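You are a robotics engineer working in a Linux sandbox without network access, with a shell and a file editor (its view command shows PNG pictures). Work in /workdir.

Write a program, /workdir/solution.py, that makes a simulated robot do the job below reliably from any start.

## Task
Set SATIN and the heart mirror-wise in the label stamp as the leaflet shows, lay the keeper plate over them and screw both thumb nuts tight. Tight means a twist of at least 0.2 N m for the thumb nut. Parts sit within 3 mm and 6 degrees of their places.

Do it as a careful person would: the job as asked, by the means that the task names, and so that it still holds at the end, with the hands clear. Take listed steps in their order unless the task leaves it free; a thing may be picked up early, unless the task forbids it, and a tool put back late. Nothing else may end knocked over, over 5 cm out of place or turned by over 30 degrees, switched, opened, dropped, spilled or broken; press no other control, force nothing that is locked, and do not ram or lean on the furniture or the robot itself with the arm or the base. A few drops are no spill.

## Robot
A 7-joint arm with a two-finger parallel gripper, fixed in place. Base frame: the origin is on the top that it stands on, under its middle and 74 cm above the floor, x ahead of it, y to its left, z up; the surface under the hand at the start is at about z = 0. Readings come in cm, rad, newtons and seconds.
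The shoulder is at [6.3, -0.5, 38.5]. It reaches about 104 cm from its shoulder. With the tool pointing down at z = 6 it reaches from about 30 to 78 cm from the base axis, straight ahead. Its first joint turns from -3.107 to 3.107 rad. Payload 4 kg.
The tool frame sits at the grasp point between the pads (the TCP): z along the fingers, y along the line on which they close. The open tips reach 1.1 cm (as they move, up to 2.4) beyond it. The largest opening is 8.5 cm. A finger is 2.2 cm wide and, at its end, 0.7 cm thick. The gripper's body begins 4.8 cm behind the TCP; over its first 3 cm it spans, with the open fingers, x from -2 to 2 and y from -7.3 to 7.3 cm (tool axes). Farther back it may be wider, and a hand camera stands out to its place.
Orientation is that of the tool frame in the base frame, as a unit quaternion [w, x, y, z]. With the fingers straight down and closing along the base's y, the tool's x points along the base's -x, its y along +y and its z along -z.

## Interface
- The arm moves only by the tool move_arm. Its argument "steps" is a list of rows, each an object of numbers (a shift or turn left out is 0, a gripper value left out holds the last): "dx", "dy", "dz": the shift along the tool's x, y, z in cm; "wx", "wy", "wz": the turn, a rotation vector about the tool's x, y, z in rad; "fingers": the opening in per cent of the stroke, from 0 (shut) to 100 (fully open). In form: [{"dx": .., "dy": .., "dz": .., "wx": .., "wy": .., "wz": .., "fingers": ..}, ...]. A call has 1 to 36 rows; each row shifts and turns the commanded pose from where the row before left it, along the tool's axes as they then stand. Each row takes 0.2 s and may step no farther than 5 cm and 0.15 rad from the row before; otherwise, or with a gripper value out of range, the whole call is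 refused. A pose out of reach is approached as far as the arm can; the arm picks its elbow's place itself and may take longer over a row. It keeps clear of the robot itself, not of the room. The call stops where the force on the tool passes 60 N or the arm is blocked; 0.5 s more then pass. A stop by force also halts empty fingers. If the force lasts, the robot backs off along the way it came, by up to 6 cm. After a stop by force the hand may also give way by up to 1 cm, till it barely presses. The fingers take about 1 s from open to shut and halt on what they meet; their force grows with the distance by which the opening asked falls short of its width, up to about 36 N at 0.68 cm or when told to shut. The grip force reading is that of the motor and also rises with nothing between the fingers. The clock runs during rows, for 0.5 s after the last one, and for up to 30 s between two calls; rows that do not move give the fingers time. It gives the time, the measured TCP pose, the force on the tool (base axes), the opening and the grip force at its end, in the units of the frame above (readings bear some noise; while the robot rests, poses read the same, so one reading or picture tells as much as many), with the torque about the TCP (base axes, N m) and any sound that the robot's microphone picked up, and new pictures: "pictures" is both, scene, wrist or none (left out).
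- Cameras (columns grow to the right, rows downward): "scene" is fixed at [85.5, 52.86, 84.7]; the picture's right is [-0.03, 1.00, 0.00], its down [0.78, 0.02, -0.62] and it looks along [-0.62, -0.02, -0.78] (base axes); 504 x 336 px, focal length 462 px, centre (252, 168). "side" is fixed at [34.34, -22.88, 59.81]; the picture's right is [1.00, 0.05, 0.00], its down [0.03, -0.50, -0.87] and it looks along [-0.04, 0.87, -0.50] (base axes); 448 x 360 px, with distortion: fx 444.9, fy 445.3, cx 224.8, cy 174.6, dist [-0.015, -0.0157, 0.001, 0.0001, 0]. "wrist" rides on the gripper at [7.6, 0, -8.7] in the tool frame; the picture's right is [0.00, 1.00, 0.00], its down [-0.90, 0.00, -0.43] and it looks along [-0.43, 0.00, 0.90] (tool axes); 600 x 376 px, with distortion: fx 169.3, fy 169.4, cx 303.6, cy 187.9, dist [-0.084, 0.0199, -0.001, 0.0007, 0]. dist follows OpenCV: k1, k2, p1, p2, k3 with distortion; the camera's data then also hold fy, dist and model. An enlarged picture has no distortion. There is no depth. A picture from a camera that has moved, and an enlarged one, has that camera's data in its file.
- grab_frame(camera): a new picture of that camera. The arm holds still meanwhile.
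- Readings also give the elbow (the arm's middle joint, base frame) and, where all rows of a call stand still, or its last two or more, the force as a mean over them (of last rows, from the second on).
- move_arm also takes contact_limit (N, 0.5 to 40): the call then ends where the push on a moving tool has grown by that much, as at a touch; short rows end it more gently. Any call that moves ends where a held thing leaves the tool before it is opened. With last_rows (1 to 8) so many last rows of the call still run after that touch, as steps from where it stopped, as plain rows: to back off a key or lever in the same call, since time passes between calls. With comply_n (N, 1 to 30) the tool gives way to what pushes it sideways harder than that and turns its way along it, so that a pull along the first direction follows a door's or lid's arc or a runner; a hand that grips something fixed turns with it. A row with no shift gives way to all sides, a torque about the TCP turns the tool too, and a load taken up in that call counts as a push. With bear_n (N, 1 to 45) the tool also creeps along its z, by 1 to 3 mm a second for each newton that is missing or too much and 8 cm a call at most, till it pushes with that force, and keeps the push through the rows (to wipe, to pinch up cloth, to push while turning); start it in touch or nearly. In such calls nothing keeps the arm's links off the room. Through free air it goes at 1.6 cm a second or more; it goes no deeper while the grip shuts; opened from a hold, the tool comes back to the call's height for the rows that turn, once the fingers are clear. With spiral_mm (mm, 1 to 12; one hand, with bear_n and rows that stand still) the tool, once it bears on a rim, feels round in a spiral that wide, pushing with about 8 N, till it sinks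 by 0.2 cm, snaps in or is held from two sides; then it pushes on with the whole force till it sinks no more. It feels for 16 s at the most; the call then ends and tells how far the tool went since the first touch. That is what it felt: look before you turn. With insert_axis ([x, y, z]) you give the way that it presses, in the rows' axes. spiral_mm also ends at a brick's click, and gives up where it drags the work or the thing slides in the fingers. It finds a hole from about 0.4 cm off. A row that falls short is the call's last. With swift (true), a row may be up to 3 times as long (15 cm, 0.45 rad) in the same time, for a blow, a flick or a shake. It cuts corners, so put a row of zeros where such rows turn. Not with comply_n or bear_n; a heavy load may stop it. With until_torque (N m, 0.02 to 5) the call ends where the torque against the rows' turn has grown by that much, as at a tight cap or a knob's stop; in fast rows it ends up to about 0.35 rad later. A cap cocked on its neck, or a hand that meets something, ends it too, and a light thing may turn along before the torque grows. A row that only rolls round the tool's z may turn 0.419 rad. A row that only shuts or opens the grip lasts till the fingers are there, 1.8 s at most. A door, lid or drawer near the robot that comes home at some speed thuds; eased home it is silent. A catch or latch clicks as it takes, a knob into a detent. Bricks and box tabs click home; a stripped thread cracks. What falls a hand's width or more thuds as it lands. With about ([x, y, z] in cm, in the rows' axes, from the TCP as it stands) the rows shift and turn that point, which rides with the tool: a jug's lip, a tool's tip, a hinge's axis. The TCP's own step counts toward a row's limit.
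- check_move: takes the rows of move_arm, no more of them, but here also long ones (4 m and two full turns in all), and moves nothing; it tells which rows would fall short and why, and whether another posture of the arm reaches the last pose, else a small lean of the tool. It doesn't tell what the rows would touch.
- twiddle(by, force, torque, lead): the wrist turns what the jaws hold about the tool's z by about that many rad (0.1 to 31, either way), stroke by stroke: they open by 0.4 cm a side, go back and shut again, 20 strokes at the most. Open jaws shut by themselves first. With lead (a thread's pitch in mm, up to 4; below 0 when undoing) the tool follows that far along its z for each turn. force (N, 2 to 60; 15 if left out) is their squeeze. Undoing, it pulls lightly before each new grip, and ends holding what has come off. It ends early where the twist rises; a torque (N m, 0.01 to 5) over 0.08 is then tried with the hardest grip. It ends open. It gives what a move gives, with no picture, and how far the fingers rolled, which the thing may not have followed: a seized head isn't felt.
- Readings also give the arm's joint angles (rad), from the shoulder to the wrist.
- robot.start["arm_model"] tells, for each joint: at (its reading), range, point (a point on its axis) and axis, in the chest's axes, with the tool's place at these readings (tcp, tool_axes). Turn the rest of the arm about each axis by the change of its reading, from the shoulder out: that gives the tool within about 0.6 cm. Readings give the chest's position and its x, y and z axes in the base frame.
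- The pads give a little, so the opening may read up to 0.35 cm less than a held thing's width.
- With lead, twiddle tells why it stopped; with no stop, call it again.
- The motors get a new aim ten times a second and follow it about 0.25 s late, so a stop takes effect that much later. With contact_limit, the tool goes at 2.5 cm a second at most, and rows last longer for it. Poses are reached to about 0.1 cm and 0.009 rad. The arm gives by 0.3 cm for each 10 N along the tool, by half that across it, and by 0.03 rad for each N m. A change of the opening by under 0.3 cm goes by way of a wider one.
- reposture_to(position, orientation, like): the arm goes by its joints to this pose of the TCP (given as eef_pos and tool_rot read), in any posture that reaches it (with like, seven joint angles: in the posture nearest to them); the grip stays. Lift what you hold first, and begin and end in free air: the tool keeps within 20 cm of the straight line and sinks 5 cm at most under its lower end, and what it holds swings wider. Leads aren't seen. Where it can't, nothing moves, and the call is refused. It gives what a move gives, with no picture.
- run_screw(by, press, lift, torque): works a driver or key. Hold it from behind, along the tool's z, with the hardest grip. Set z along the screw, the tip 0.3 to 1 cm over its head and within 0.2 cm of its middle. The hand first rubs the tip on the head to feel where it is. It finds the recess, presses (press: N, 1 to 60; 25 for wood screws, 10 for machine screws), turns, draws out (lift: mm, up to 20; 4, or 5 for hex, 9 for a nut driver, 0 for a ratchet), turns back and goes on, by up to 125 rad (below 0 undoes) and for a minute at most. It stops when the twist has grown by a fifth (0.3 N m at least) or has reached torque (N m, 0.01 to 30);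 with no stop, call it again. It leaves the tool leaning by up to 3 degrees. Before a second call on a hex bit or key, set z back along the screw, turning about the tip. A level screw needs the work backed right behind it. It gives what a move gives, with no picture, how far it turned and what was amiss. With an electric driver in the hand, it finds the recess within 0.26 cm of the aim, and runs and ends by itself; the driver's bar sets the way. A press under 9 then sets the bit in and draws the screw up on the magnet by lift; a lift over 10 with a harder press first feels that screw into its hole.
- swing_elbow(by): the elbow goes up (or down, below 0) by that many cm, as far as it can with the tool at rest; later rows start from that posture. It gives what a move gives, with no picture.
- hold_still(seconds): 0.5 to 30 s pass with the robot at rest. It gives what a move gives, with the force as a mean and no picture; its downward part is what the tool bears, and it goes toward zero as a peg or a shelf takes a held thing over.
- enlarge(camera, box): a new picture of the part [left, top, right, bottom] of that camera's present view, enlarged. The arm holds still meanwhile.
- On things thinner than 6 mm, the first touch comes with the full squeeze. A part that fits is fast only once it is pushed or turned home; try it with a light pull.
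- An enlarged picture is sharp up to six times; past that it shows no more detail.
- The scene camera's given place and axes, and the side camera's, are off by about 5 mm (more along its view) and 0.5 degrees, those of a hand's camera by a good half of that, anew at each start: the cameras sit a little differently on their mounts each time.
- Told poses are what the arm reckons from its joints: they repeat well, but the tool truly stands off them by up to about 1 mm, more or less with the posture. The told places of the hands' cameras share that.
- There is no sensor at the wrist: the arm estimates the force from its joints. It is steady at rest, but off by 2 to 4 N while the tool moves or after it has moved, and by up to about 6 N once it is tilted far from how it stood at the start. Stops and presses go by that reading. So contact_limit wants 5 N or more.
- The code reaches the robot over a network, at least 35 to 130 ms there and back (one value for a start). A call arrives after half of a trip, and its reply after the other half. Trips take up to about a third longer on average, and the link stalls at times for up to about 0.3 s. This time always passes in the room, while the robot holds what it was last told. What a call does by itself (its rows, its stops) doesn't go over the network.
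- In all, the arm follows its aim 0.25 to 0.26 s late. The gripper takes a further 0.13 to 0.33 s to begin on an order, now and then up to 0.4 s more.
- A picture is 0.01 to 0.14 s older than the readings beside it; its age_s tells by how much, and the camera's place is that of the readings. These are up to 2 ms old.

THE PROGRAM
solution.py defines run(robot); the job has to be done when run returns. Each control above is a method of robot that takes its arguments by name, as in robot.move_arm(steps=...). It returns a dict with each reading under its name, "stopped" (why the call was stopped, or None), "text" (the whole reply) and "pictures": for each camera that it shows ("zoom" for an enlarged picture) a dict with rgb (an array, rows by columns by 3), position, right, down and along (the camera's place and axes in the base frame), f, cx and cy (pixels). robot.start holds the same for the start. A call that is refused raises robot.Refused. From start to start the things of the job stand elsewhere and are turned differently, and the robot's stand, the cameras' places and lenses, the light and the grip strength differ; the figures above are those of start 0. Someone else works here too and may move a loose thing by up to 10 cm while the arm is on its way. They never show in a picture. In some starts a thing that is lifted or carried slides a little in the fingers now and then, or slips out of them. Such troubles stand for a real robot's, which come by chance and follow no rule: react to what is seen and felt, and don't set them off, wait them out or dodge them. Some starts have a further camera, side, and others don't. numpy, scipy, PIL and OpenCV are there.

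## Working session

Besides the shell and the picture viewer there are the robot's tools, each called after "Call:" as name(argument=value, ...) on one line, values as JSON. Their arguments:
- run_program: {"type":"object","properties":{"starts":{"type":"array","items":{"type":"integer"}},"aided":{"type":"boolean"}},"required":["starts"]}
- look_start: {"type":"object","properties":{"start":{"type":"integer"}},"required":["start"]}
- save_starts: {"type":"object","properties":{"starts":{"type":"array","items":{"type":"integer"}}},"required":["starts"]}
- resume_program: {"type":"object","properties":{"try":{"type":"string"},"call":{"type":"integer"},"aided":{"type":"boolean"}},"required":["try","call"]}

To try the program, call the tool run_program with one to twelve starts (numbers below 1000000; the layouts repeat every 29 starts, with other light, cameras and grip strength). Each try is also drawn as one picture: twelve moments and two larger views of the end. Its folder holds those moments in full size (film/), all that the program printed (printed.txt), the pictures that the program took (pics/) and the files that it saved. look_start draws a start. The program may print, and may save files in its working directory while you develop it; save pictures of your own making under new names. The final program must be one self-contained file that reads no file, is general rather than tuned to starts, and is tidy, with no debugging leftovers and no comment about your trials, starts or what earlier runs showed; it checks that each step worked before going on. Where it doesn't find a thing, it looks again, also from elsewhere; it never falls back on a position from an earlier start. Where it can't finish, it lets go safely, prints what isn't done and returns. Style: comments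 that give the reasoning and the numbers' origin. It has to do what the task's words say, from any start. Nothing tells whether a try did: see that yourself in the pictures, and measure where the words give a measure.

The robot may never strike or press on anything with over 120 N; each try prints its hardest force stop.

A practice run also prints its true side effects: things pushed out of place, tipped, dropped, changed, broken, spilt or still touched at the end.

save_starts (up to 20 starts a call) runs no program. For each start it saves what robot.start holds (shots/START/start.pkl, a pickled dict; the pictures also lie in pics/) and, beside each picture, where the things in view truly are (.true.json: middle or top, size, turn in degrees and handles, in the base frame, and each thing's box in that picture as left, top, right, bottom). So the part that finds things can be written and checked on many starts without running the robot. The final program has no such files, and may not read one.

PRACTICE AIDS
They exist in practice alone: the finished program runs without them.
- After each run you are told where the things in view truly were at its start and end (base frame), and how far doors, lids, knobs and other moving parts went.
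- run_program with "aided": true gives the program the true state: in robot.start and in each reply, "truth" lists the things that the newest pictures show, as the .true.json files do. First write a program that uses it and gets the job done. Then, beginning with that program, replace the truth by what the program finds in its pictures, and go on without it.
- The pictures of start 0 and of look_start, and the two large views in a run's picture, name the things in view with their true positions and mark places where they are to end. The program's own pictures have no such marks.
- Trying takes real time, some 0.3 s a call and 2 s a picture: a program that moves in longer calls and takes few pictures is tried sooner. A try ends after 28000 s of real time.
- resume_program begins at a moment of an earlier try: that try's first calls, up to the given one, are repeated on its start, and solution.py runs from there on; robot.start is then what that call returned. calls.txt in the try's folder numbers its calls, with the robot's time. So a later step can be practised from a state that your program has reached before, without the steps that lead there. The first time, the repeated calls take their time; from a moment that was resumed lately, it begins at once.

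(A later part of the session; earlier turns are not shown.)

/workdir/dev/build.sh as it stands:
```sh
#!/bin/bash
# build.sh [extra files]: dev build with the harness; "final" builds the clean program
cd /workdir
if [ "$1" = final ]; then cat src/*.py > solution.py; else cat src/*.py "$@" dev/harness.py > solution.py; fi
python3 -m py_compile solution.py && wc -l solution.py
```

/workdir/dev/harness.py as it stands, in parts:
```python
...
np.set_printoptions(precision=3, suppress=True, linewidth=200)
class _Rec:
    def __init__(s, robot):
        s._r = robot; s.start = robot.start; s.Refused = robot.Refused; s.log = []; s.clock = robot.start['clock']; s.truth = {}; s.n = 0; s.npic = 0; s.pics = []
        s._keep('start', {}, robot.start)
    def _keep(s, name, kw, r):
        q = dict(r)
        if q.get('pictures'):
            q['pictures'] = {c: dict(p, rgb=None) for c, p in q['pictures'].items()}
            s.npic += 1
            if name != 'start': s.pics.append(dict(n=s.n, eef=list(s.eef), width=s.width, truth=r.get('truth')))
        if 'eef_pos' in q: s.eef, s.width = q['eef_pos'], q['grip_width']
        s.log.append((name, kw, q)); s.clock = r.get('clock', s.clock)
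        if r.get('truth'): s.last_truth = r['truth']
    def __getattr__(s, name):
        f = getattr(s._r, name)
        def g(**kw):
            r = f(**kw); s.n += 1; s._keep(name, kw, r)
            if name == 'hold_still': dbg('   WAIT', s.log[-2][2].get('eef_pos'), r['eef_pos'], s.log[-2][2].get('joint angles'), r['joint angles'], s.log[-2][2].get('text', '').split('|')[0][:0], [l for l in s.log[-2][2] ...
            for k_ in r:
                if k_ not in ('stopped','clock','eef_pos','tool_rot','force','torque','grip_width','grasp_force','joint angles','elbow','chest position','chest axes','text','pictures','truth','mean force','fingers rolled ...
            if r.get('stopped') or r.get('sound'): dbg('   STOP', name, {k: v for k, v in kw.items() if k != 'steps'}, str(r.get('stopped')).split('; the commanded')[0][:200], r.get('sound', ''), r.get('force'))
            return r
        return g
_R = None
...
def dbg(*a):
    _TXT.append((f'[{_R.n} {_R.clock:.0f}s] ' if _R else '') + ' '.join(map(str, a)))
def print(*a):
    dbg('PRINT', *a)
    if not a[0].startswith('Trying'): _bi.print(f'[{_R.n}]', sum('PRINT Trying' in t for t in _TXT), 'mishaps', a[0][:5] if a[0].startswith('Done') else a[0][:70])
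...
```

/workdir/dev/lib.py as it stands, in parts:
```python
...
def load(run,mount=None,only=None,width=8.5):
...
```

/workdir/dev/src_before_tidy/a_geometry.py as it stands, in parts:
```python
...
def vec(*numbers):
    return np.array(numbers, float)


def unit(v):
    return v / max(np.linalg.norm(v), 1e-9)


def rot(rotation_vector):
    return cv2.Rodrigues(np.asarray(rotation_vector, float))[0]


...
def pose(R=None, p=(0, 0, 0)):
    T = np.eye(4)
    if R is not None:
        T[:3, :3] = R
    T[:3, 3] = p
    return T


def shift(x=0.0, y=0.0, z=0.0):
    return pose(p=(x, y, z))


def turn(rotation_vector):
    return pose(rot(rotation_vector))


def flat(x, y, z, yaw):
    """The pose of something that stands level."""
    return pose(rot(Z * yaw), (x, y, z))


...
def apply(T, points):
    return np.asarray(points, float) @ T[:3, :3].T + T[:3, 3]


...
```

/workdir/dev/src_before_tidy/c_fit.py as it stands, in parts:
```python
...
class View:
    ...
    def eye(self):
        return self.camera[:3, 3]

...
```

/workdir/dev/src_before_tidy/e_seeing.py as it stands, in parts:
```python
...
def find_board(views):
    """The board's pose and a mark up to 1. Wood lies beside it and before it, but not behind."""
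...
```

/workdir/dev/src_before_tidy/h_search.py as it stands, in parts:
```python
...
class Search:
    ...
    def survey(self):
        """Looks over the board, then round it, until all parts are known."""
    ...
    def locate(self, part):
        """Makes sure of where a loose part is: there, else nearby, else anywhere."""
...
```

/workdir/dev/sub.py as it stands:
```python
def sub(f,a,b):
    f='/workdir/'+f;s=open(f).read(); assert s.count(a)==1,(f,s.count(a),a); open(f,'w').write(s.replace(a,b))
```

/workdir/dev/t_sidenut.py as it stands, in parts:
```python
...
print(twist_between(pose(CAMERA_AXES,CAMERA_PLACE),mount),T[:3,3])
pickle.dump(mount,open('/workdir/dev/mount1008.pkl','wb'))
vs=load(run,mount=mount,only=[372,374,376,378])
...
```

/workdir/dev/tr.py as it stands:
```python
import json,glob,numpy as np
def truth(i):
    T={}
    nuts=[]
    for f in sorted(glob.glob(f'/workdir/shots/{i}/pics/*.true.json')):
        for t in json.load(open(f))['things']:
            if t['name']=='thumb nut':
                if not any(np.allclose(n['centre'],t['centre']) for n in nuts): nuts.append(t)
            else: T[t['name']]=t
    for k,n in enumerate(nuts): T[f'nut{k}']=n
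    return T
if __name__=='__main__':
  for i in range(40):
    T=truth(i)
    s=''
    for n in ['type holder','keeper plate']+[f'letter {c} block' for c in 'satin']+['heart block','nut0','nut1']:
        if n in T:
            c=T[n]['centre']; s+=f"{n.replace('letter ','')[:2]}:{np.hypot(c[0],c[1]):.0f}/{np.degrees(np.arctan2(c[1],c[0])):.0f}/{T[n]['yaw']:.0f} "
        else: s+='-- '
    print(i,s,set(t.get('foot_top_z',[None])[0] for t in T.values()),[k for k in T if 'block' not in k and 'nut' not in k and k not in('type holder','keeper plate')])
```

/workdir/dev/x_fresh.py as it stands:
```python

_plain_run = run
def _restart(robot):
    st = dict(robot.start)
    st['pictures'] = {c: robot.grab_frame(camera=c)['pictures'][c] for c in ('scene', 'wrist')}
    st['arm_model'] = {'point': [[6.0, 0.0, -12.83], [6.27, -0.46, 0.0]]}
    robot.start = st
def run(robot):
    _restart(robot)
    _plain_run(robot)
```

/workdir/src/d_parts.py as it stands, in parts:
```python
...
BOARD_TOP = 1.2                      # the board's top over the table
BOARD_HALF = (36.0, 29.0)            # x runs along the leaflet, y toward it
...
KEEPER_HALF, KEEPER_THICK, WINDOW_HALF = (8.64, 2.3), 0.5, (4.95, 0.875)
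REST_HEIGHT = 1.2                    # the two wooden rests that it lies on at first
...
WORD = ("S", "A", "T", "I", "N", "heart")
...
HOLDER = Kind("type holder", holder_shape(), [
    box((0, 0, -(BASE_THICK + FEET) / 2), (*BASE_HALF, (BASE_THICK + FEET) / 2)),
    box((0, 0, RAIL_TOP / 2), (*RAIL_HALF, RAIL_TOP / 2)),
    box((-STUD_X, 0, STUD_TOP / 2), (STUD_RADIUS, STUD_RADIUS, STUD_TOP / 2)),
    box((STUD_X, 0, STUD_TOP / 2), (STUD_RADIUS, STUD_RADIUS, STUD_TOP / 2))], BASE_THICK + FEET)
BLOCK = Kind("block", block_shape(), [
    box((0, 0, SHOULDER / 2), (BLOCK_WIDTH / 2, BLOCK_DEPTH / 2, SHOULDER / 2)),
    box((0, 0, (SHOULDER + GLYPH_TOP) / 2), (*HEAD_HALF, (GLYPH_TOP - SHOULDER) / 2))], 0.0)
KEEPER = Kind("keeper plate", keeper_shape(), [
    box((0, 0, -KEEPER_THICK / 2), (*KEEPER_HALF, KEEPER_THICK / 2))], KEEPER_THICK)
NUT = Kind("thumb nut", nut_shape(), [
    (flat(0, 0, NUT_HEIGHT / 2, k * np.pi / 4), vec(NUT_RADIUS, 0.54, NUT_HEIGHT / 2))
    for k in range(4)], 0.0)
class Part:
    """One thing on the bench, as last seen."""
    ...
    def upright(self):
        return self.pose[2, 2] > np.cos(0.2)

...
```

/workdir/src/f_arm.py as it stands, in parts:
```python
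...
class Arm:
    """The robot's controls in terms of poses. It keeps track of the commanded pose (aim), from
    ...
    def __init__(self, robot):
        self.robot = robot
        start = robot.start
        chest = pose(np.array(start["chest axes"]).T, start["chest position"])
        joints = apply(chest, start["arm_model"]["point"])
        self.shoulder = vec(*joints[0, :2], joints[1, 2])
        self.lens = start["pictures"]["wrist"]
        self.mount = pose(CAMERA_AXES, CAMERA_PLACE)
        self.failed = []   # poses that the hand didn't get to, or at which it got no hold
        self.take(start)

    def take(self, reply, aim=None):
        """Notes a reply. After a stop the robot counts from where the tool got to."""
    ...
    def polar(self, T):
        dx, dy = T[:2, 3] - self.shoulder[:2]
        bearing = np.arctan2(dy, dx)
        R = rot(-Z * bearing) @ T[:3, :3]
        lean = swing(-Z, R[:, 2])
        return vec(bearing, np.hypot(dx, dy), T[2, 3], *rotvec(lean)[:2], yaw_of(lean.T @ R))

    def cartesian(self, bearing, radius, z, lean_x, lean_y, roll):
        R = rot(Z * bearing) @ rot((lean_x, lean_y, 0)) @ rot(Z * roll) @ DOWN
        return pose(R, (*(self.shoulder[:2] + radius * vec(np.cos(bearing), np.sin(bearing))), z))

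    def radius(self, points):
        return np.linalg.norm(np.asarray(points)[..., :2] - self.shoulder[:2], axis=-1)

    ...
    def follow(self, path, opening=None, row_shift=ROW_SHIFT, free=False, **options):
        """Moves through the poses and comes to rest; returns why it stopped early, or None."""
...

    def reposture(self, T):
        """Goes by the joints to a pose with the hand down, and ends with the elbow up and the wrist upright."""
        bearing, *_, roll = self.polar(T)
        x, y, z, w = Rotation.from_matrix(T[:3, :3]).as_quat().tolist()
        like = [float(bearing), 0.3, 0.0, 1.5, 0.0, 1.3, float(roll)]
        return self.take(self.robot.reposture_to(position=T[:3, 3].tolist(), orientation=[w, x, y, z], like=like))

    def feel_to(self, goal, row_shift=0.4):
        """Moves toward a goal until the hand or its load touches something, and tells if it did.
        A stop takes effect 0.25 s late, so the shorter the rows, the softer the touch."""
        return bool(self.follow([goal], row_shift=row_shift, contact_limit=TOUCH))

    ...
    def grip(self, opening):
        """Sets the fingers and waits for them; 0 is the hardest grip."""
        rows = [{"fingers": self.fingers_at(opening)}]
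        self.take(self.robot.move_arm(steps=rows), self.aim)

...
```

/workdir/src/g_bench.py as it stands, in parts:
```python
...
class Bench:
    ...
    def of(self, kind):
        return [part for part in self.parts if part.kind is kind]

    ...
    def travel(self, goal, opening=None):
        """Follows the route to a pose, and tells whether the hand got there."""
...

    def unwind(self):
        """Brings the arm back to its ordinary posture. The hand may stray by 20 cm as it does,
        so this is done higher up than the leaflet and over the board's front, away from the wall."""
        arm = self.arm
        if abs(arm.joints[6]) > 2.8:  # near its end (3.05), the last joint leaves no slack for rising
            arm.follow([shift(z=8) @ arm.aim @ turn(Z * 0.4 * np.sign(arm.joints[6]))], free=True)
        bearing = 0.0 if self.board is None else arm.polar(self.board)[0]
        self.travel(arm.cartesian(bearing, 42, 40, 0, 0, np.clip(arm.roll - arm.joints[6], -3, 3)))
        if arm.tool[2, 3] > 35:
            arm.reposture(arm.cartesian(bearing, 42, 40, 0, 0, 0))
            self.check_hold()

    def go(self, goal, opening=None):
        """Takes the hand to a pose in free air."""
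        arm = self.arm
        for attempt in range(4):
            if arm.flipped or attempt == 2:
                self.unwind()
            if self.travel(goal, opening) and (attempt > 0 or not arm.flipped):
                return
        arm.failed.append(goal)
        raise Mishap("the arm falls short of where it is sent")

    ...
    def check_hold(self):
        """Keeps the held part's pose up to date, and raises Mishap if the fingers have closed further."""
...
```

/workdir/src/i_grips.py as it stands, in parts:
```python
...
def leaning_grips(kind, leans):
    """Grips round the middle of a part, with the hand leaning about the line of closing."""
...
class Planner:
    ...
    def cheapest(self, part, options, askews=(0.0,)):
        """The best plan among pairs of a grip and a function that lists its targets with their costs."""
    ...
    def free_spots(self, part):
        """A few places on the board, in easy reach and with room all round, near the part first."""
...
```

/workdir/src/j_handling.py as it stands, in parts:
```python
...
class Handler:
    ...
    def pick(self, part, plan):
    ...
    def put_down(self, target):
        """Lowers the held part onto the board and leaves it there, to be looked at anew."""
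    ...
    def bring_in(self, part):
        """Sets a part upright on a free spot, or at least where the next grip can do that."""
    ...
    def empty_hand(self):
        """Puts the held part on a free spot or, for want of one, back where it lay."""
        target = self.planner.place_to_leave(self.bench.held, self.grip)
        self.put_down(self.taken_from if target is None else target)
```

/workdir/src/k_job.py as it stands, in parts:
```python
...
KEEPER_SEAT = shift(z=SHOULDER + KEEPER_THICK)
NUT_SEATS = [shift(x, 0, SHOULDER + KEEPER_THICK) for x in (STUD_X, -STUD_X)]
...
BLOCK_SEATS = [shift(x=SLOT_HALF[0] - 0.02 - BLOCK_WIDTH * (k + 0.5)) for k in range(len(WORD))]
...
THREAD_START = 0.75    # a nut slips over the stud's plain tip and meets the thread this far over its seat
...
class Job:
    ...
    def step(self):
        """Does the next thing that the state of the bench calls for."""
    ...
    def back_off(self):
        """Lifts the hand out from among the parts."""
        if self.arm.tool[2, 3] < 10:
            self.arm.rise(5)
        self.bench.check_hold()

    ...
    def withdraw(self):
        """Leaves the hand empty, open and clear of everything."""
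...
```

Call:
resume_program(try="017_start1011", call=50, aided=true)

```text
start 1011: the program ran to its end; ended at 993 s after 299 calls; force stops 0; side effects: none; picture: runs/021_start1011/film.png
truly, at the start (base frame, cm): type holder middle [56.3, 10.0, 3.8], turned -65.0 degrees; letter s block middle [19.2, 33.1, 1.6], turned 73.0 degrees; letter a block middle [57.7, 39.0, 2.7], turned -95.0 degrees; letter t block middle [27.5, 38.5, 2.7], turned -82.0 degrees; letter i block middle [33.1, 27.0, 2.7], turned 106.0 degrees; letter n block middle [38.4, 26.5, 2.7], turned -100.0 degrees; heart block middle [19.5, 25.8, 1.2], turned 9.0 degrees; keeper plate middle [78.0, 30.2, 2.7], turned 0.0 degrees; thumb nut middle [51.6, 27.1, 2.0], turned 108.0 degrees; thumb nut middle [65.2, 41.8, 2.0], turned -10.0 degrees; stamp kit board middle [58.0, 37.3, 1.2], turned 0.0 degrees; red scrunchie middle [13.5, 26.0, 1.4], its own corners [[11.9, 23.8, 1.4], [15.5, 24.0, 1.3], [15.3, 28.4, 1.3], [11.9, 28.3, 1.4]], 72% lying open
truly, at the end (base frame, cm): type holder middle [62.3, 19.1, 3.9], turned -65.0 degrees; letter s block middle [64.1, 15.5, 4.3], turned -65.0 degrees; letter a block middle [63.4, 16.9, 4.3], turned -65.0 degrees; letter t block middle [62.7, 18.3, 4.3], turned -65.0 degrees; letter i block middle [62.0, 19.8, 4.3], turned -65.0 degrees; letter n block middle [61.3, 21.4, 4.3], turned 114.0 degrees; heart block middle [40.5, 24.9, 2.7], turned 27.0 degrees; keeper plate middle [78.0, 30.2, 2.7], turned 0.0 degrees; thumb nut middle [51.6, 27.1, 2.0], turned 108.0 degrees; thumb nut middle [65.2, 41.8, 2.0], turned -10.0 degrees; stamp kit board middle [58.0, 37.3, 1.2], turned 0.0 degrees; red scrunchie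 middle [13.5, 26.0, 1.4], its own corners [[11.9, 23.8, 1.4], [15.5, 24.0, 1.3], [15.3, 28.4, 1.3], [11.9, 28.3, 1.4]], 72% lying open; ribbon reel middle [13.6, 35.0, 1.5], turned 0.0 degrees; order tray middle [9.4, 30.5, 0.6], turned 0.0 degrees; stamp leaflet middle [58.1, 55.7, 14.5], turned 0.0 degrees; pink hair claw middle [5.4, 26.0, 1.9], turned 0.0 degrees
[272] 26 mishaps Stopped: it found no way there; nothing moved. Not done: set the heart
```

```bash
cd /workdir && ls runs | tail -5 && grep -n -E "PRINT|UNWOUND|SHORT|FLIPPED|KEY|STOP|plan " runs/021_start1011/dbg.txt | cut -c1-260 | head -70
```

```text
017_start1010
017_start1011
018_start1011
019_start1011
021_start1011
1:[1 156s]    KEY taken 
2:[2 156s]    KEY taken 
3:[3 159s]    KEY joints allow a turn about the tool's z of [0.349, -6.283]
4:[4 164s]    KEY joints allow a turn about the tool's z of [3.142, -3.665]
5:[4 164s]    FLIPPED [1.515, 0.728, 1.674, 1.581, 2.412, -1.632, -0.099] [ 0.628 42.    40.     0.     0.     2.28 ] [ 0.627 41.964 40.01   0.006 -0.003  2.278] []
6:[4 164s] PRINT Trying again: it found no way there; nothing moved.
7:[5 165s]    KEY joints allow a turn about the tool's z of [3.316, -3.665]
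8:[5 165s]    FLIPPED [1.517, 0.709, 1.648, 1.581, 2.431, -1.614, -0.023] [ 0.628 42.    40.     0.     0.     2.377] [ 0.627 41.984 39.99   0.006 -0.002  2.372] []
9:[6 177s]    UNWOUND [0.606, 0.279, -0.028, 1.55, 0.01, 1.312, -0.003] [39.96 24.64 39.97]
10:[7 182s]    KEY joints allow a turn about the tool's z of [6.283, -1.92]
11:[8 182s]    KEY 1.84 times; it has an f, cx and cy of its own 
12:[9 184s]    KEY joints allow a turn about the tool's z of [6.283, -2.443]
13:[10 184s]    KEY 1.83 times; it has an f, cx and cy of its own 
14:[11 187s]    KEY joints allow a turn about the tool's z of [5.76, -1.571]
15:[12 187s]    KEY 1.82 times; it has an f, cx and cy of its own 
16:[13 189s]    KEY joints allow a turn about the tool's z of [5.411, -1.222]
17:[14 189s]    KEY 1.83 times; it has an f, cx and cy of its own 
18:[15 194s]    KEY joints allow a turn about the tool's z of [3.491, -2.967]
20:[17 196s]    KEY 2.05 times; it has an f, cx and cy of its own 
21:[18 198s]    KEY joints allow a turn about the tool's z of [3.491, -2.967]
23:[20 201s]    KEY 1.94 times; it has an f, cx and cy of its own 
26:[21 210s]    KEY joints allow a turn about the tool's z of [1.222, -6.283]
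28:[23 213s]    KEY 2.57 times; it has an f, cx and cy of its own 
29:[24 219s]    KEY joints allow a turn about the tool's z of [4.014, -3.665]
30:[25 219s]    KEY 2.60 times; it has an f, cx and cy of its own 
31:[26 223s]    KEY joints allow a turn about the tool's z of [5.585, -2.094]
32:[27 223s]    KEY 2.60 times; it has an f, cx and cy of its own 
38:[28 233s]    KEY joints allow a turn about the tool's z of [4.014, -2.269]
39:[29 233s]    KEY 2.09 times; it has an f, cx and cy of its own 
40:[30 237s]    KEY joints allow a turn about the tool's z of [2.094, -4.363]
41:[31 237s]    KEY 2.09 times; it has an f, cx and cy of its own 
42:[32 242s]    KEY joints allow a turn about the tool's z of [4.189, -2.269]
43:[33 242s]    KEY 2.10 times; it has an f, cx and cy of its own 
47:[34 249s]    KEY joints allow a turn about the tool's z of [5.236, -2.967]
49:[36 252s]    KEY 4.50 times; it has an f, cx and cy of its own 
52:[37 255s]    KEY joints allow a turn about the tool's z of [4.712, -2.443]
53:[38 255s]    KEY 4.45 times; it has an f, cx and cy of its own 
56:[39 258s]    KEY joints allow a turn about the tool's z of [5.411, -3.142]
57:[40 258s]    KEY 4.51 times; it has an f, cx and cy of its own 
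60:[41 259s]    KEY joints allow a turn about the tool's z of [5.585, -2.793]
61:[42 259s]    KEY 4.45 times; it has an f, cx and cy of its own 
64:[43 262s]    KEY joints allow a turn about the tool's z of [5.934, -2.618]
65:[44 262s]    KEY 4.45 times; it has an f, cx and cy of its own 
67:[45 269s]    KEY joints allow a turn about the tool's z of [1.92, -6.283]
68:[46 269s]    KEY 3.49 times; it has an f, cx and cy of its own 
69:[47 277s]    KEY joints allow a turn about the tool's z of [6.283, -2.269]
70:[48 278s]    KEY joints allow a turn about the tool's z of [6.283, -1.92]
71:[49 278s]    KEY 3.48 times; it has an f, cx and cy of its own 
74:[50 290s]    KEY joints allow a turn about the tool's z of [6.283, -2.269]
75:[51 290s]    KEY 4.45 times; it has an f, cx and cy of its own 
77:[52 297s]    KEY joints allow a turn about the tool's z of [3.142, -5.76]
78:[53 297s]    KEY 3.37 times; it has an f, cx and cy of its own 
79:[54 304s]    KEY joints allow a turn about the tool's z of [6.283, -2.094]
80:[55 304s]    KEY 3.39 times; it has an f, cx and cy of its own 
85:[56 325s]    KEY joints allow a turn about the tool's z of [5.934, -1.571]
86:[57 325s]    KEY 4.43 times; it has an f, cx and cy of its own 
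89:[58 328s]    KEY joints allow a turn about the tool's z of [4.538, -1.92]
90:[59 328s]    KEY 4.51 times; it has an f, cx and cy of its own 
93:[59 328s] plan type holder (np.float64(0.04), 8.4, 0.0, 'pick', array([ 0.197, 51.275,  3.482,  0.023, -0.007, -1.332]), 'place', array([ 0.327, 59.425,  3.503,  0.   ,  0.   , -1.461]), 'tilt', 0.0)
94:[60 340s]    KEY joints allow a turn about the tool's z of [2.618, -5.236]
95:[61 340s]    KEY 2.14 times; it has an f, cx and cy of its own 
97:[62 341s]    KEY joints allow a turn about the tool's z of [2.618, -5.236]
98:[63 344s]    KEY joints allow a turn about the tool's z of [2.618, -5.236]
99:[64 345s]    KEY joints allow a turn about the tool's z of [2.618, -5.236]
100:[65 347s]    KEY joints allow a turn about the tool's z of [2.618, -5.236]
101:[66 348s]    KEY joints allow a turn about the tool's z of [2.618, -5.236]
103:[67 350s]    KEY joints allow a turn about the tool's z of [2.269, -5.236]
104:[68 351s]    KEY joints allow a turn about the tool's z of [2.269, -5.236]
105:[69 354s]    KEY joints allow a turn about the tool's z of [2.269, -5.236]
106:[69 354s]    KEY stopped in row 8 the force on the tool changed by as much as was asked; the commanded pose now lies on the row's line, as far along as th
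```

```bash
cd /workdir && grep -v -E "KEY (joints allow|[0-9.]+ times|taken|stopped in)" runs/021_start1011/dbg.txt | grep -E "PRINT|UNWOUND|SHORT|FLIPPED|KEY|plan " | cut -c1-230 | sed -n '6,45p'
```

```text
[76 370s] plan block (np.float64(0.95), 3.0, 0.0, 'pick', array([ 1.206, 35.508,  3.493, -0.502, -0.044,  1.656]), 'place', array([ 0.855, 45.821,  3.844,  0.134, -0.687,  0.192]), 'tilt', 0.0)
[92 412s] plan S block (np.float64(0.04), 3.8, 0.0, 'pick', array([ 0.874, 47.352,  4.631,  0.   ,  0.   , -1.39 ]), 'place', array([ 0.268, 59.997,  6.239,  0.   ,  0.001, -1.401]), 'tilt', 0.0)
[93 416s]    KEY out of reach, approached as far as the arm can row 11 (row 11: joint 7 at its end (1 is at the shoulder); short by 0.5 cm and 0.105 rad)
[93 416s]    SHORT [1.62, 1.471, 1.635, 1.847, 1.686, -1.607, -3.061] [ 0.874 47.353 11.131  0.     0.    -1.39 ] [ 0.863 45.674 11.55   0.     0.003 -1.015] ['out of reach, approached as far as the arm can: row 11 (row 11: joint 
[95 422s]    FLIPPED [1.525, 0.641, 1.567, 1.585, 2.496, -1.553, -0.394] [ 0.627 42.    40.     0.     0.     2.07 ] [ 0.628 41.889 40.09   0.001 -0.007  2.068] []
[95 422s] PRINT Trying again: it found no way there; nothing moved.
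[95 422s] plan S block (np.float64(0.04), 3.8, 0.0, 'pick', array([ 0.874, 47.352,  4.631,  0.   ,  0.   , -1.39 ]), 'place', array([ 0.268, 59.997,  6.239,  0.   ,  0.001, -1.401]), 'tilt', 0.0)
[96 424s]    FLIPPED [1.506, 0.567, 1.452, 1.581, 2.571, -1.497, -0.082] [ 0.627 42.    40.     0.     0.     2.462] [ 0.628 41.931 40.08   0.006 -0.005  2.459] []
[96 424s] PRINT Trying again: it found no way there; nothing moved.
[96 424s] plan S block (np.float64(0.04), 3.8, 0.0, 'pick', array([ 0.874, 47.352,  4.631,  0.   ,  0.   , -1.39 ]), 'place', array([ 0.268, 59.997,  6.239,  0.   ,  0.001, -1.401]), 'tilt', 0.0)
[97 426s]    FLIPPED [1.499, 0.553, 1.429, 1.581, 2.585, -1.489, -0.023] [ 0.627 42.    40.     0.     0.     2.541] [ 0.628 41.905 40.06   0.007 -0.005  2.534] []
[97 426s] PRINT Trying again: it found no way there; nothing moved.
[97 426s] plan S block (np.float64(0.04), 3.8, 0.0, 'pick', array([ 0.874, 47.352,  4.631,  0.   ,  0.   , -1.39 ]), 'place', array([ 0.268, 59.997,  6.239,  0.   ,  0.001, -1.401]), 'tilt', 0.0)
[98 427s]    FLIPPED [1.499, 0.552, 1.424, 1.581, 2.588, -1.485, -0.009] [ 0.627 42.    40.     0.     0.     2.557] [ 0.628 41.913 40.05   0.007 -0.005  2.552] []
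[99 442s]    UNWOUND [0.586, 0.281, -0.049, 1.548, 0.012, 1.314, -0.009] [40.01 24.64 39.99]
[121 473s] plan A block (np.float64(0.01), 3.8, 0.0, 'pick', array([ 0.654, 65.145,  4.658, -0.   ,  0.   ,  0.825]), 'place', array([ 0.294, 59.78 ,  6.427,  0.004,  0.   ,  1.718]), 'tilt', 0.0)
[148 513s] plan T block (np.float64(0.01), 3.8, 0.0, 'pick', array([ 1.071, 44.506,  4.663,  0.   , -0.   ,  0.64 ]), 'place', array([ 0.322, 59.511,  6.442,  0.005,  0.001,  1.689]), 'tilt', 0.01)
[171 547s] plan I block (np.float64(0.02), 3.8, 0.0, 'pick', array([ 0.773, 38.045,  4.653, -0.   ,  0.   ,  1.084]), 'place', array([ 0.349, 59.321,  6.492,  0.006,  0.001, -1.479]), 'tilt', 0.01)
[197 585s] plan N block (np.float64(0.01), 3.8, 0.0, 'pick', array([ 0.678, 41.483,  4.645, -0.   , -0.   ,  0.738]), 'place', array([ 0.374, 59.258,  6.456,  0.008,  0.004, -1.502]), 'tilt', 0.01)
[220 625s] plan block (np.float64(0.52), 3.8, 0.0, 'pick', array([ 1.069, 29.444,  3.901,  0.015, -0.028,  2.228]), 'place', array([ 0.913, 35.057,  3.505,  0.967, -0.397,  1.181]), 'tilt', 0.18)
[235 676s] plan heart block (np.float64(0.02), 3.8, 0.0, 'pick', array([ 0.994, 36.271,  4.649,  0.   ,  0.   ,  1.098]), 'place', array([ 0.401, 59.18 ,  6.46 ,  0.007,  0.004,  1.613]), 'tilt', 0.01)
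[242 689s]    FLIPPED [0.744, 1.056, 0.702, 1.29, 2.428, -1.049, -1.065] [ 0.408 59.186 11.723  0.007  0.004  1.606] [ 0.409 59.26  11.77   0.009  0.001  1.607] []
[243 692s]    FLIPPED [1.061, 0.302, 0.588, 1.559, 2.974, -1.332, -0.297] [ 0.627 42.    40.     0.     0.     2.672] [ 0.628 42.139 40.05  -0.004  0.     2.671] []
[243 692s] PRINT Trying again: it found no way there; nothing moved.
[244 705s]    FLIPPED [1.019, 0.297, 0.529, 1.559, 2.991, -1.326, -0.021] [ 0.627 42.    40.     0.     0.     2.968] [ 0.629 42.176 40.05  -0.003 -0.001  2.964] []
[244 705s] PRINT Trying again: it found no way there; nothing moved.
[245 717s]    FLIPPED [1.016, 0.297, 0.525, 1.559, 2.991, -1.326, -0.005] [ 0.627 42.    40.     0.     0.     2.985] [ 0.629 42.176 40.01  -0.003 -0.001  2.982] []
[245 717s] PRINT Trying again: it found no way there; nothing moved.
[246 729s]    FLIPPED [1.016, 0.297, 0.525, 1.559, 2.991, -1.326, -0.005] [ 0.627 42.    40.     0.     0.     2.987] [ 0.629 42.176 40.01  -0.003 -0.001  2.982] []
[246 729s] PRINT Trying again: it found no way there; nothing moved.
[247 741s]    FLIPPED [1.016, 0.297, 0.525, 1.559, 2.991, -1.326, -0.005] [ 0.627 42.    40.     0.     0.     2.987] [ 0.629 42.176 40.01  -0.003 -0.001  2.982] []
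[247 741s] PRINT Trying again: it found no way there; nothing moved.
[248 753s]    FLIPPED [1.016, 0.297, 0.525, 1.559, 2.991, -1.326, -0.005] [ 0.627 42.    40.     0.     0.     2.987] [ 0.629 42.176 40.01  -0.003 -0.001  2.982] []
[248 753s] PRINT Trying again: it found no way there; nothing moved.
[249 765s]    FLIPPED [1.016, 0.297, 0.525, 1.559, 2.991, -1.326, -0.005] [ 0.627 42.    40.     0.     0.     2.987] [ 0.629 42.176 40.01  -0.003 -0.001  2.982] []
[249 765s] PRINT Trying again: it found no way there; nothing moved.
[250 778s]    FLIPPED [1.016, 0.297, 0.525, 1.559, 2.991, -1.326, -0.005] [ 0.627 42.    40.     0.     0.     2.987] [ 0.629 42.176 40.01  -0.003 -0.001  2.982] []
[250 778s] PRINT Trying again: it found no way there; nothing moved.
[251 790s]    FLIPPED [1.016, 0.297, 0.525, 1.559, 2.991, -1.326, -0.005] [ 0.627 42.    40.     0.     0.     2.987] [ 0.629 42.176 40.01  -0.003 -0.001  2.982] []
[251 790s] PRINT Trying again: it found no way there; nothing moved.
```

```bash
cd /workdir && cat > dev/t_flip.py <<'EOF'
import sys; sys.path.insert(0,'/workdir/dev')
from lib import *
S=pickle.load(open('/workdir/shots/1011/start.pkl','rb')); M=S['arm_model']
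chest=pose(np.array(S['chest axes']).T,S['chest position'])
def fk(q):
    T=np.eye(4)
    for a,p,ax,qq in zip(M['at'],M['point'],M['axis'],q):
        T=T@pose(p=p)@turn(unit(vec(*ax))*(qq-a))@pose(p=-vec(*p))
    return chest@T@pose(Rotation.from_matrix(np.array(M['tool_axes']).T).as_matrix(),M['tcp'])
class R: start=S
arm=Arm(R)
def stray(q0,q1):
    P=np.array([fk(q0+(q1-q0)*t)[:3,3] for t in np.linspace(0,1,41)]);a,b=P[0],P[-1];d=b-a
    t=np.clip((P-a)@d/max(d@d,1e-9),0,1)
    return np.linalg.norm(P-a-t[:,None]*d,axis=1).max(), min(a[2],b[2])-P[:,2].min()
if __name__=='__main__':
    states=[[1.515, 0.728, 1.674, 1.581, 2.412, -1.632, -0.099],[1.499, 0.552, 1.424, 1.581, 2.588, -1.485, -0.009],[1.061, 0.302, 0.588, 1.559, 2.974, -1.332, -0.297],[1.016, 0.297, 0.525, 1.559, 2.991, -1.326, -0.005]]
    print(arm.polar(fk(states[0])))
    for j6 in (1.31,0.6,0.4,0.2,0.0,-0.3):
        q1=vec(0.628,0.28,0,1.55,0,j6,0)
        print(j6,arm.polar(fk(q1)),[np.round(stray(vec(*q),q1),1).tolist() for q in states])
    print('two steps')
    for q in states:
        qa=vec(*q);qa[5]=-0.25;qb=vec(0.628,0.28,0,1.55,0,0.25,0);qc=qb.copy();qc[5]=1.31
        print(np.round([stray(vec(*q),qa),stray(qa,qb),stray(qb,qc)],1).tolist(),fk(qa)[:3,3],fk(qb)[:3,3])
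EOF
python3 dev/t_flip.py
```

```text
[ 0.625 41.936 40.026  0.004 -0.003  2.278]
1.31 [ 0.632 42.062 39.923  0.    -0.002 -0.003] [[37.7, 0.5], [37.2, 0.2], [37.6, 0.0], [37.6, 0.0]]
0.6 [ 0.63  62.225 47.433 -0.002 -0.712 -0.002] [[18.4, 0.8], [18.0, 0.3], [20.1, 0.0], [20.1, 0.0]]
0.4 [ 0.63  66.479 51.915 -0.002 -0.912 -0.002] [[13.2, 0.8], [12.9, 0.3], [16.5, 0.0], [16.7, 0.0]]
0.2 [ 0.63  69.757 57.153 -0.002 -1.112 -0.002] [[10.7, 0.8], [12.1, 0.3], [17.5, 0.0], [17.7, 0.0]]
0.0 [ 0.63  71.93  62.938 -0.003 -1.312 -0.002] [[13.0, 0.9], [14.2, 0.3], [19.0, 0.0], [19.2, 0.0]]
-0.3 [ 0.63  72.939 72.133 -0.003 -1.612 -0.002] [[16.5, 0.9], [17.6, 0.3], [21.5, 0.0], [21.7, 0.0]]
two steps
[[7.1, 0.0], [10.2, 2.2], [4.2, 0.0]] [70.087 20.19  65.157] [61.768 40.671 55.784]
[[5.7, 0.0], [5.6, 0.3], [4.2, 0.0]] [69.118 25.901 60.783] [61.768 40.671 55.784]
[[4.4, 0.0], [7.0, 0.0], [4.2, 0.0]] [64.59  36.734 56.506] [61.768 40.671 55.784]
[[4.4, 0.0], [7.1, 0.0], [4.2, 0.0]] [64.293 37.2   56.251] [61.768 40.671 55.784]
```

```bash
cd /workdir && python3 - <<'EOF'
import sys, re
sys.path.insert(0, 'dev')
from sub import sub
p = 'src/f_arm.py'
s = open(p).read()
a = s.index('    def reposture(self, T):'); b = s.index('    def feel_to(')
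s = s[:a] + '''    def set_joints(self, joints):
        """Goes by the joints to the posture with these angles."""
        T, model = self.chest, self.model
        for wanted, at, point, axis in zip(joints, model["at"], model["point"], model["axis"]):
            T = T @ pose(rot(vec(*axis) * (wanted - at)), point) @ pose(p=-vec(*point))
        T = T @ pose(np.array(model["tool_axes"]).T, model["tcp"])
        x, y, z, w = Rotation.from_matrix(T[:3, :3]).as_quat().tolist()
        like = [float(wanted) for wanted in joints]
        return self.take(self.robot.reposture_to(position=T[:3, 3].tolist(), orientation=[w, x, y, z], like=like))

''' + s[b:]
open(p, 'w').write(s)
sub(p, """        chest = pose(np.array(start["chest axes"]).T, start["chest position"])
        joints = apply(chest, start["arm_model"]["point"])
""", """        self.chest, self.model = pose(np.array(start["chest axes"]).T, start["chest position"]), start["arm_model"]
        joints = apply(self.chest, self.model["point"])
""")
p = 'src/g_bench.py'
s = open(p).read()
a = s.index('    def unwind(self):'); b = s.index('    def go(self, goal')
s = s[:a] + '''    def unwind(self):
        """Brings the arm back to its ordinary posture, with the elbow up and the wrist upright.
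        The hand swings out as it does, so this is done higher up than the leaflet, and along the
        board's front rather than toward the wall."""
        arm = self.arm
        if abs(arm.joints[6]) > 2.8:  # near its end (3.05), the last joint leaves no slack for rising
            arm.follow([shift(z=8) @ arm.aim @ turn(Z * 0.4 * np.sign(arm.joints[6]))], free=True)
        ends = apply(self.board, [(side * BOARD_HALF[0], -15, 0) for side in (-1, 1)])
        bearing = arm.polar(pose(p=ends[arm.radius(ends).argmax()]))[0]
        self.travel(arm.cartesian(bearing, 42, 40, 0, 0, np.clip(arm.roll - arm.joints[6], -3, 3)))
        if arm.tool[2, 3] < 35:
            return
        # Turned over while bent, the wrist would take the hand 37 cm off its line, and the robot
        # allows 20. Straightened first, and bent again afterward, it strays by 10 cm at most.
        straight = [*arm.joints[:5], 0.25 * np.sign(arm.joints[5]), arm.joints[6]]
        for joints in (straight, (bearing, 0.3, 0, 1.55, 0, 0.25, 0), (bearing, 0.3, 0, 1.55, 0, 1.3, 0)):
            arm.set_joints(joints)
            self.check_hold()

''' + s[b:]
open(p, 'w').write(s)
sub(p, """            if arm.flipped or attempt == 2:
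""", """            if (arm.flipped or attempt == 2) and self.board is not None:
""")
sub('dev/harness.py', "                if k_ not in (", "                if not re_skip.match(k_) and k_ not in (")
sub('dev/harness.py', "class _Rec:", "re_skip = __import__('re').compile(r'joints allow|[0-9.]+ times|taken|stopped in')\nclass _Rec:")
import pickle
M = pickle.load(open('shots/1011/start.pkl','rb'))['arm_model']
s = open('dev/x_fresh.py').read()
s = re.sub(r"st\['arm_model'\] = .*", "st['arm_model'] = " + repr({k: M[k] for k in ('at','point','axis','tcp','tool_axes')}), s)
open('dev/x_fresh.py','w').write(s)
EOF
python3 dev/unused.py; dev/build.sh dev/x_fresh.py
```

```text
unused ['_', '__init__', '__str__', 'run']
undefined []
long []
2528 solution.py
```

Call:
resume_program(try="017_start1011", call=50, aided=true)

```text
start 1011: the program ran to its end; ended at 1479 s after 485 calls; force stops 0; side effects: none; picture: runs/022_start1011/film.png
truly, at the start (base frame, cm): type holder middle [56.3, 10.0, 3.8], turned -65.0 degrees; letter s block middle [19.2, 33.1, 1.6], turned 73.0 degrees; letter a block middle [57.7, 39.0, 2.7], turned -95.0 degrees; letter t block middle [27.5, 38.5, 2.7], turned -82.0 degrees; letter i block middle [33.1, 27.0, 2.7], turned 106.0 degrees; letter n block middle [38.4, 26.5, 2.7], turned -100.0 degrees; heart block middle [19.5, 25.8, 1.2], turned 9.0 degrees; keeper plate middle [78.0, 30.2, 2.7], turned 0.0 degrees; thumb nut middle [51.6, 27.1, 2.0], turned 108.0 degrees; thumb nut middle [65.2, 41.8, 2.0], turned -10.0 degrees; stamp kit board middle [58.0, 37.3, 1.2], turned 0.0 degrees; red scrunchie middle [13.5, 26.0, 1.4], its own corners [[11.9, 23.8, 1.4], [15.5, 24.0, 1.3], [15.3, 28.4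, 1.3], [11.9, 28.3, 1.4]], 72% lying open
truly, at the end (base frame, cm): type holder middle [61.3, 18.1, 3.9], turned -65.0 degrees; letter s block middle [63.0, 14.4, 4.3], turned -66.0 degrees; letter a block middle [62.3, 15.9, 4.3], turned -65.0 degrees; letter t block middle [61.7, 17.4, 4.3], turned -65.0 degrees; letter i block middle [61.0, 18.8, 4.3], turned -65.0 degrees; letter n block middle [60.3, 20.3, 4.3], turned 115.0 degrees; heart block middle [59.6, 21.7, 4.3], turned -65.0 degrees; keeper plate middle [61.4, 18.1, 5.0], turned -65.0 degrees; thumb nut middle [64.1, 12.0, 6.1], turned 46.0 degrees; thumb nut middle [58.5, 24.2, 6.1], turned -19.0 degrees; stamp kit board middle [58.0, 37.3, 1.2], turned 0.0 degrees; stamp leaflet middle [58.1, 55.7, 14.5], turned 0.0 degrees
[485] 0 mishaps Done:
```

```bash
cd /workdir && grep -E "PRINT|UNWOUND|SHORT|FLIPPED|KEY" runs/022_start1011/dbg.txt | cut -c1-230; grep -n -B1 -A1 reposture runs/022_start1011/log.txt | sed -E 's/\{.*\} //; s/force=.*stopped/stopped/' | cut -c1-170 | head -16
```

```text
[4 164s]    FLIPPED [1.136, 0.707, 1.649, 1.58, 2.431, -1.616, -0.112] [ 0.248 42.    40.     0.     0.     2.28 ] [ 0.247 41.956 40.11   0.005 -0.003  2.283] []
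[7 180s]    UNWOUND [0.213, 0.298, -0.047, 1.55, 0.014, 1.299, -0.016] [47.04 10.57 39.13]
[92 414s]    KEY out of reach, approached as far as the arm can row 11 (row 11: joint 7 at its end (1 is at the shoulder); short by 0.5 cm and 0.087 rad)
[92 414s]    SHORT [1.599, 1.475, 1.642, 1.843, 1.684, -1.614, -3.06] [ 0.852 47.373 11.134  0.     0.    -1.369] [ 0.842 45.78  11.68  -0.001  0.002 -1.012] ['out of reach, approached as far as the arm can: row 11 (row 11: joint 
[94 420s]    FLIPPED [1.124, 0.637, 1.55, 1.58, 2.499, -1.555, -0.396] [ 0.242 42.    40.     0.     0.     2.07 ] [ 0.239 41.947 39.98   0.007 -0.     2.072] []
[97 436s]    UNWOUND [0.237, 0.3, -0.007, 1.552, 0.002, 1.299, 0.002] [47.1  10.33 39.05]
[485 1479s] PRINT Done: SATIN and the heart are set, the keeper plate is on and both thumb nuts are tight.
5-4 move_arm clock=163.7 eef_pos=[46.67, 10.26, 40.11] stopped=None joint angles=[1.136, 0.707, 1.649, 1.58, 2.431, -1.616, -0.112]
6:5 reposture_to clock=168.4 eef_pos=[73.19, -4.45, 64.67] stopped=None joint angles=[1.138, 0.714, 1.663, 1.585, 2.367, -0.257, -0.052]
7:6 reposture_to clock=176.1 eef_pos=[73.19, 17.14, 54.42] stopped=None joint angles=[0.227, 0.3, -0.028, 1.552, 0.038, 0.246, -0.031]
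8:7 reposture_to clock=179.9 eef_pos=[47.04, 10.57, 39.13] stopped=None joint angles=[0.213, 0.298, -0.047, 1.55, 0.014, 1.299, -0.016]
9-8 move_arm clock=183.3 eef_pos=[22.41, 32.77, 26.49] stopped=None joint angles=[0.958, 0.333, -0.187, 1.972, 0.084, 0.85, -1.031]
--
95-94 move_arm clock=419.7 eef_pos=[46.75, 9.9, 39.98] stopped=None joint angles=[1.124, 0.637, 1.55, 1.58, 2.499, -1.555, -0.396]
96:95 reposture_to clock=424.2 eef_pos=[73.84, -2.87, 62.66] stopped=None joint angles=[1.124, 0.656, 1.578, 1.578, 2.409, -0.274, -0.321]
97:96 reposture_to clock=432.0 eef_pos=[73.3, 16.81, 54.42] stopped=None joint angles=[0.25, 0.298, 0.009, 1.553, 0.005, 0.244, -0.005]
98:97 reposture_to clock=435.8 eef_pos=[47.1, 10.33, 39.05] stopped=None joint angles=[0.237, 0.3, -0.007, 1.552, 0.002, 1.299, 0.002]
99-98 move_arm clock=439.8 eef_pos=[37.24, 35.62, 11.06] stopped=None joint angles=[0.922, 0.787, 0.112, 1.768, -0.145, 0.592, -1.243]
```

```bash
cd /workdir && python3 - <<'EOF'
import pickle, numpy as np
mount = pickle.load(open('dev/mount1008.pkl','rb'))
s = open('dev/x_fresh.py').read()
s = s[:s.index('def run(robot):')] + f'''
def run(robot):
    _restart(robot)
    job = Job(robot); bench = job.bench
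    job.arm.mount = np.array({mount.tolist()}); job.search.calibrated = True
    bench.board = flat(56.8, 37.0, 1.2, np.radians(-2))
    bench.parts = [Part(HOLDER, flat(60.63, 23.25, 2.8, np.radians(73.6)))]
    for g, seat in zip(WORD, BLOCK_SEATS):
        bench.parts.append(Part(BLOCK, np.eye(4), g)); bench.seat(bench.parts[-1], seat)
    bench.parts.append(Part(KEEPER, np.eye(4))); bench.seat(bench.parts[-1], KEEPER_SEAT)
    bench.parts.append(Part(NUT, np.eye(4))); bench.seat(bench.parts[-1], shift(z=THREAD_START) @ NUT_SEATS[0])
    bench.parts.append(Part(NUT, flat(71, 17, 1.2, 0))); bench.parts[-1].sure = False
    K = flat(76.5, 29.3, 2.9, np.radians(-2))
    bench.rests = [(K @ shift(x, 0, -KEEPER_THICK - REST_HEIGHT / 2), vec(0.55, 3.8, REST_HEIGHT / 2)) for x in (-5.2, 5.2)]
    while sum(n.seat is not None for n in bench.of(NUT)) < 2 and _R.n < 200:
        try: job.step()
        except Mishap as e: print('Trying again', e); job.back_off()
    job.withdraw(); print('Done')
'''
open('dev/x_1008.py','w').write(s)
EOF
dev/build.sh dev/x_1008.py
```

```text
2543 solution.py
```

Call:
resume_program(try="017_start1008", call=310, aided=true)

```text
start 1008: the program ran to its end; ended at 615 s after 59 calls; force stops 0; side effects: none; picture: runs/023_start1008/film.png
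truly, at the start (base frame, cm): type holder middle [60.6, 23.3, 3.9], turned 74.0 degrees; letter s block middle [58.1, 38.9, 2.7], turned 51.0 degrees; letter a block middle [44.6, 20.2, 2.7], turned 179.0 degrees; letter t block middle [45.8, 31.2, 2.7], turned 115.0 degrees; letter i block middle [46.2, 38.4, 2.7], turned -73.0 degrees; letter n block middle [35.1, 25.9, 2.7], turned -160.0 degrees; heart block middle [51.5, 27.7, 2.7], turned -12.0 degrees; keeper plate middle [76.5, 29.3, 2.7], turned -2.0 degrees; thumb nut middle [75.3, 15.0, 2.0], turned -126.0 degrees; thumb nut middle [87.6, 19.9, 2.0], turned -153.0 degrees
truly, at the end (base frame, cm): type holder middle [60.6, 23.3, 3.9], turned 74.0 degrees; letter s block middle [61.7, 27.2, 4.3], turned 74.0 degrees; letter a block middle [61.3, 25.7, 4.3], turned 74.0 degrees; letter t block middle [60.8, 24.1, 4.3], turned 74.0 degrees; letter i block middle [60.4, 22.6, 4.3], turned -106.0 degrees; letter n block middle [59.9, 21.1, 4.3], turned -106.0 degrees; heart block middle [59.5, 19.5, 4.3], turned 73.0 degrees; keeper plate middle [60.6, 23.4, 5.1], turned 73.0 degrees; thumb nut middle [62.5, 29.8, 6.8], turned -112.0 degrees; thumb nut middle [58.7, 16.9, 6.8], turned 36.0 degrees; stamp kit board middle [56.8, 37.0, 1.2], turned -2.0 degrees; stamp leaflet middle [57.4, 55.3, 14.5], turned -2.0 degrees; teal scrunchie middle [100.8, 13.5, 1.4], its own corners [[98.3, 12.3, 1.5], [102.5, 11.1, 1.3], [102.8, 15.5, 1.3], [98.2, 14.8, 1.4]], 71% lying open
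[59] 2 mishaps Done
```

```bash
cd /workdir && cut -c1-210 runs/023_start1008/dbg.txt | grep -v -E "STOP|holder " | head -50
```

```text
[4 514s]    flat nut [71.83 17.01  1.2 ] yaw 0.0 tilt 0.0 0.28 [0.28, 0.2]
[8 522s]    any [72.48 16.1   2.42] yaw -31.5 tilt 90.4 0.66
[8 522s] examine thumb nut [71.  17.   1.2] -> thumb nut [72.48 16.1   2.42] yaw 146.9 tilt 90.4 | true thumb nut off [ 0.01 -0.17  0.02] yaw 57.0 tilt 90
[8 522s] plan thumb nut (np.float64(0.49), 4.0, 0.0, 'pick', array([ 0.26 , 66.976,  4.272, -0.392, -0.353, -0.838]), 'place', array([ 0.501, 48.724,  3.803, -0.763,  0.418,  1.07 ]), 'tilt', 0.18)
[10 534s] PRINT Trying again the thumb nut doesn't show where it was
[13 537s]    flat nut [71.82 17.06  1.2 ] yaw 0.0 tilt 0.0 0.3 [0.3, 0.18]
[17 544s]    any [72.55 16.11  2.41] yaw -123.0 tilt 90.0 0.65
[17 544s] examine thumb nut [72.5 16.1  2.4] -> thumb nut [72.55 16.11  2.41] yaw -33.0 tilt 90.0 | true thumb nut off [ 0.07 -0.15  0.01] yaw 57.0 tilt 90
[17 544s] plan thumb nut (np.float64(0.48), 4.0, 0.0, 'pick', array([ 0.26 , 67.046,  4.274, -0.386, -0.349, -0.835]), 'place', array([ 0.501, 48.724,  3.803, -0.763,  0.418,  1.07 ]), 'tilt', 0.18)
[19 554s]    confirm thumb nut 0.41 | true thumb nut off [ 0.07 -0.15  0.01] yaw 57.0 tilt 90
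[23 560s]    picked thumb nut 2.41 23.2
[24 565s]    KEY heard thud
[25 565s] PRINT Trying again the thumb nut slipped out of the fingers
[27 567s]    flat nut [45.37 15.23  1.2 ] yaw 0.0 tilt 0.0 0.0 [0.0, 0.0]
[29 569s]    flat nut [45.1   7.13 -0.  ] yaw -0.0 tilt 0.0 0.09 [0.09, 0.01]
[33 577s]    any [45.76  6.72  2.09] yaw 177.9 tilt 90.7 0.2
[33 577s] examine thumb nut [45.4 15.2  1.2] -> None  
[35 585s]    spot_nuts [(0.92, 51.0, 21.0, 1.0), (0.51, 50.0, 20.0, 5.0), (0.41, 61.0, 20.0, 1.0), (0.37, 59.0, 19.0, 5.0), (0.35, 63.0, 25.0, 1.0), (0.34, 60.0, 23.0, 5.0), (0.31, 63.0, 27.0, 1.0), (0.27, 59.0
[35 585s]    spot_patches [(0.09, 51.0, 21.0, 1.0), (0.08, 48.0, 9.0, 1.0), (0.08, 41.0, 9.0, 1.0), (0.08, 50.0, 8.0, 1.0), (0.08, 53.0, 8.0, 1.0), (0.08, 38.0, 9.0, 1.0), (0.07, 35.0, 9.0, 1.0), (0.07, 24.0, 9
[37 588s]    flat nut [51.18 21.01  1.21] yaw -0.0 tilt 0.0 0.85 [0.85, 0.0]
[37 588s] examine thumb nut [51.3 21.   1.2] -> thumb nut [51.18 21.01  1.21] yaw -0.0 tilt 0.0 | true thumb nut off [-0.02  0.01  0.01] yaw 47.0 tilt 0
[37 588s] plan thumb nut (np.float64(0.0), 4.0, 0.0, 'pick', array([ 0.436, 49.81 ,  4.36 ,  0.   , -0.   ,  0.088]), 'place', array([ 0.309, 55.321,  8.45 ,  0.   ,  0.   , -0.071]), 'tilt', 0.0)
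[39 592s]    confirm thumb nut 0.64 | true thumb nut off [-0.02 -0.12  0.02] yaw 47.0 tilt 0
[43 598s]    picked thumb nut 2.41 23.3
[45 600s]    in hand thumb nut [0.66, 0.68] [-0.083 -0.041  0.035  0.003  0.001  0.   ]
[49 603s]    in hand thumb nut [0.75, 0.76] [-0.051 -0.025  0.084  0.003  0.008  0.   ]
[55 610s]    lowered [-0.103  0.006  0.077] [-1.7, -3.5, 6.7]
[59 615s] PRINT Done
[59 615s] END calls 59 pics 21 cpu 22
```

```bash
cd /workdir && cat > dev/x_nutflip.py <<'EOF'

def run(robot):
    job = Job(robot); bench, planner, handler = job.bench, job.planner, job.handler
    job.search.find_board(); job.search.survey()
    def lay(part, tilts):
        spots = planner.free_spots(part)
        def targets(grip):
            out = []
            for tilt, spot, yaw in itertools.product(tilts, spots, np.arange(12) * np.pi / 6):
                R = rot(Z * yaw) @ rot(grip.closing * tilt)
                if (R @ grip.tool[:3, :3])[2, 2] < -0.4:
                    x, y, _ = spot - R @ part.kind.middle
                    out.append((0, pose(R, (x, y, BOARD_TOP - (part.kind.hull @ R[2]).min()))))
            return out
        plan = planner.cheapest(part, [(g, targets) for g in leaning_grips(NUT, np.arange(-18, 18) * 0.175)])
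        if plan is None: dbg('no plan to lay'); return
        handler.pick(part, plan); handler.put_down(plan.target)
    def settle():
        for _ in range(6):
            try:
                for p in [p for p in bench.parts if not p.sure]: job.search.locate(p)
                if bench.held is not None: handler.empty_hand(); continue
                return
            except Mishap as e: print('Trying again', e); job.back_off()
    res = []
    for k, nut in enumerate(bench.of(NUT)):
        for want, tilts in [(0.0, (np.pi / 2, -np.pi / 2)), (-1.0, (np.pi,))][:k + 1]:
            for _ in range(3):
                if nut.pose[2, 2] < want + 0.3: break
                try: lay(nut, tilts)
                except Mishap as e: print('Trying again', e); job.back_off()
                settle()
        z0 = round(nut.pose[2, 2], 1); n = 0
        dbg('=== RECOVER', z0)
        while not nut.upright and n < 8:
            n += 1
            try: handler.bring_in(nut)
            except Mishap as e: print('Trying again', e); job.back_off()
            settle()
        res.append((float(z0), n, bool(nut.upright)))
    job.withdraw(); print(str(res))
EOF
dev/build.sh dev/x_nutflip.py
```

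```text
2559 solution.py
```

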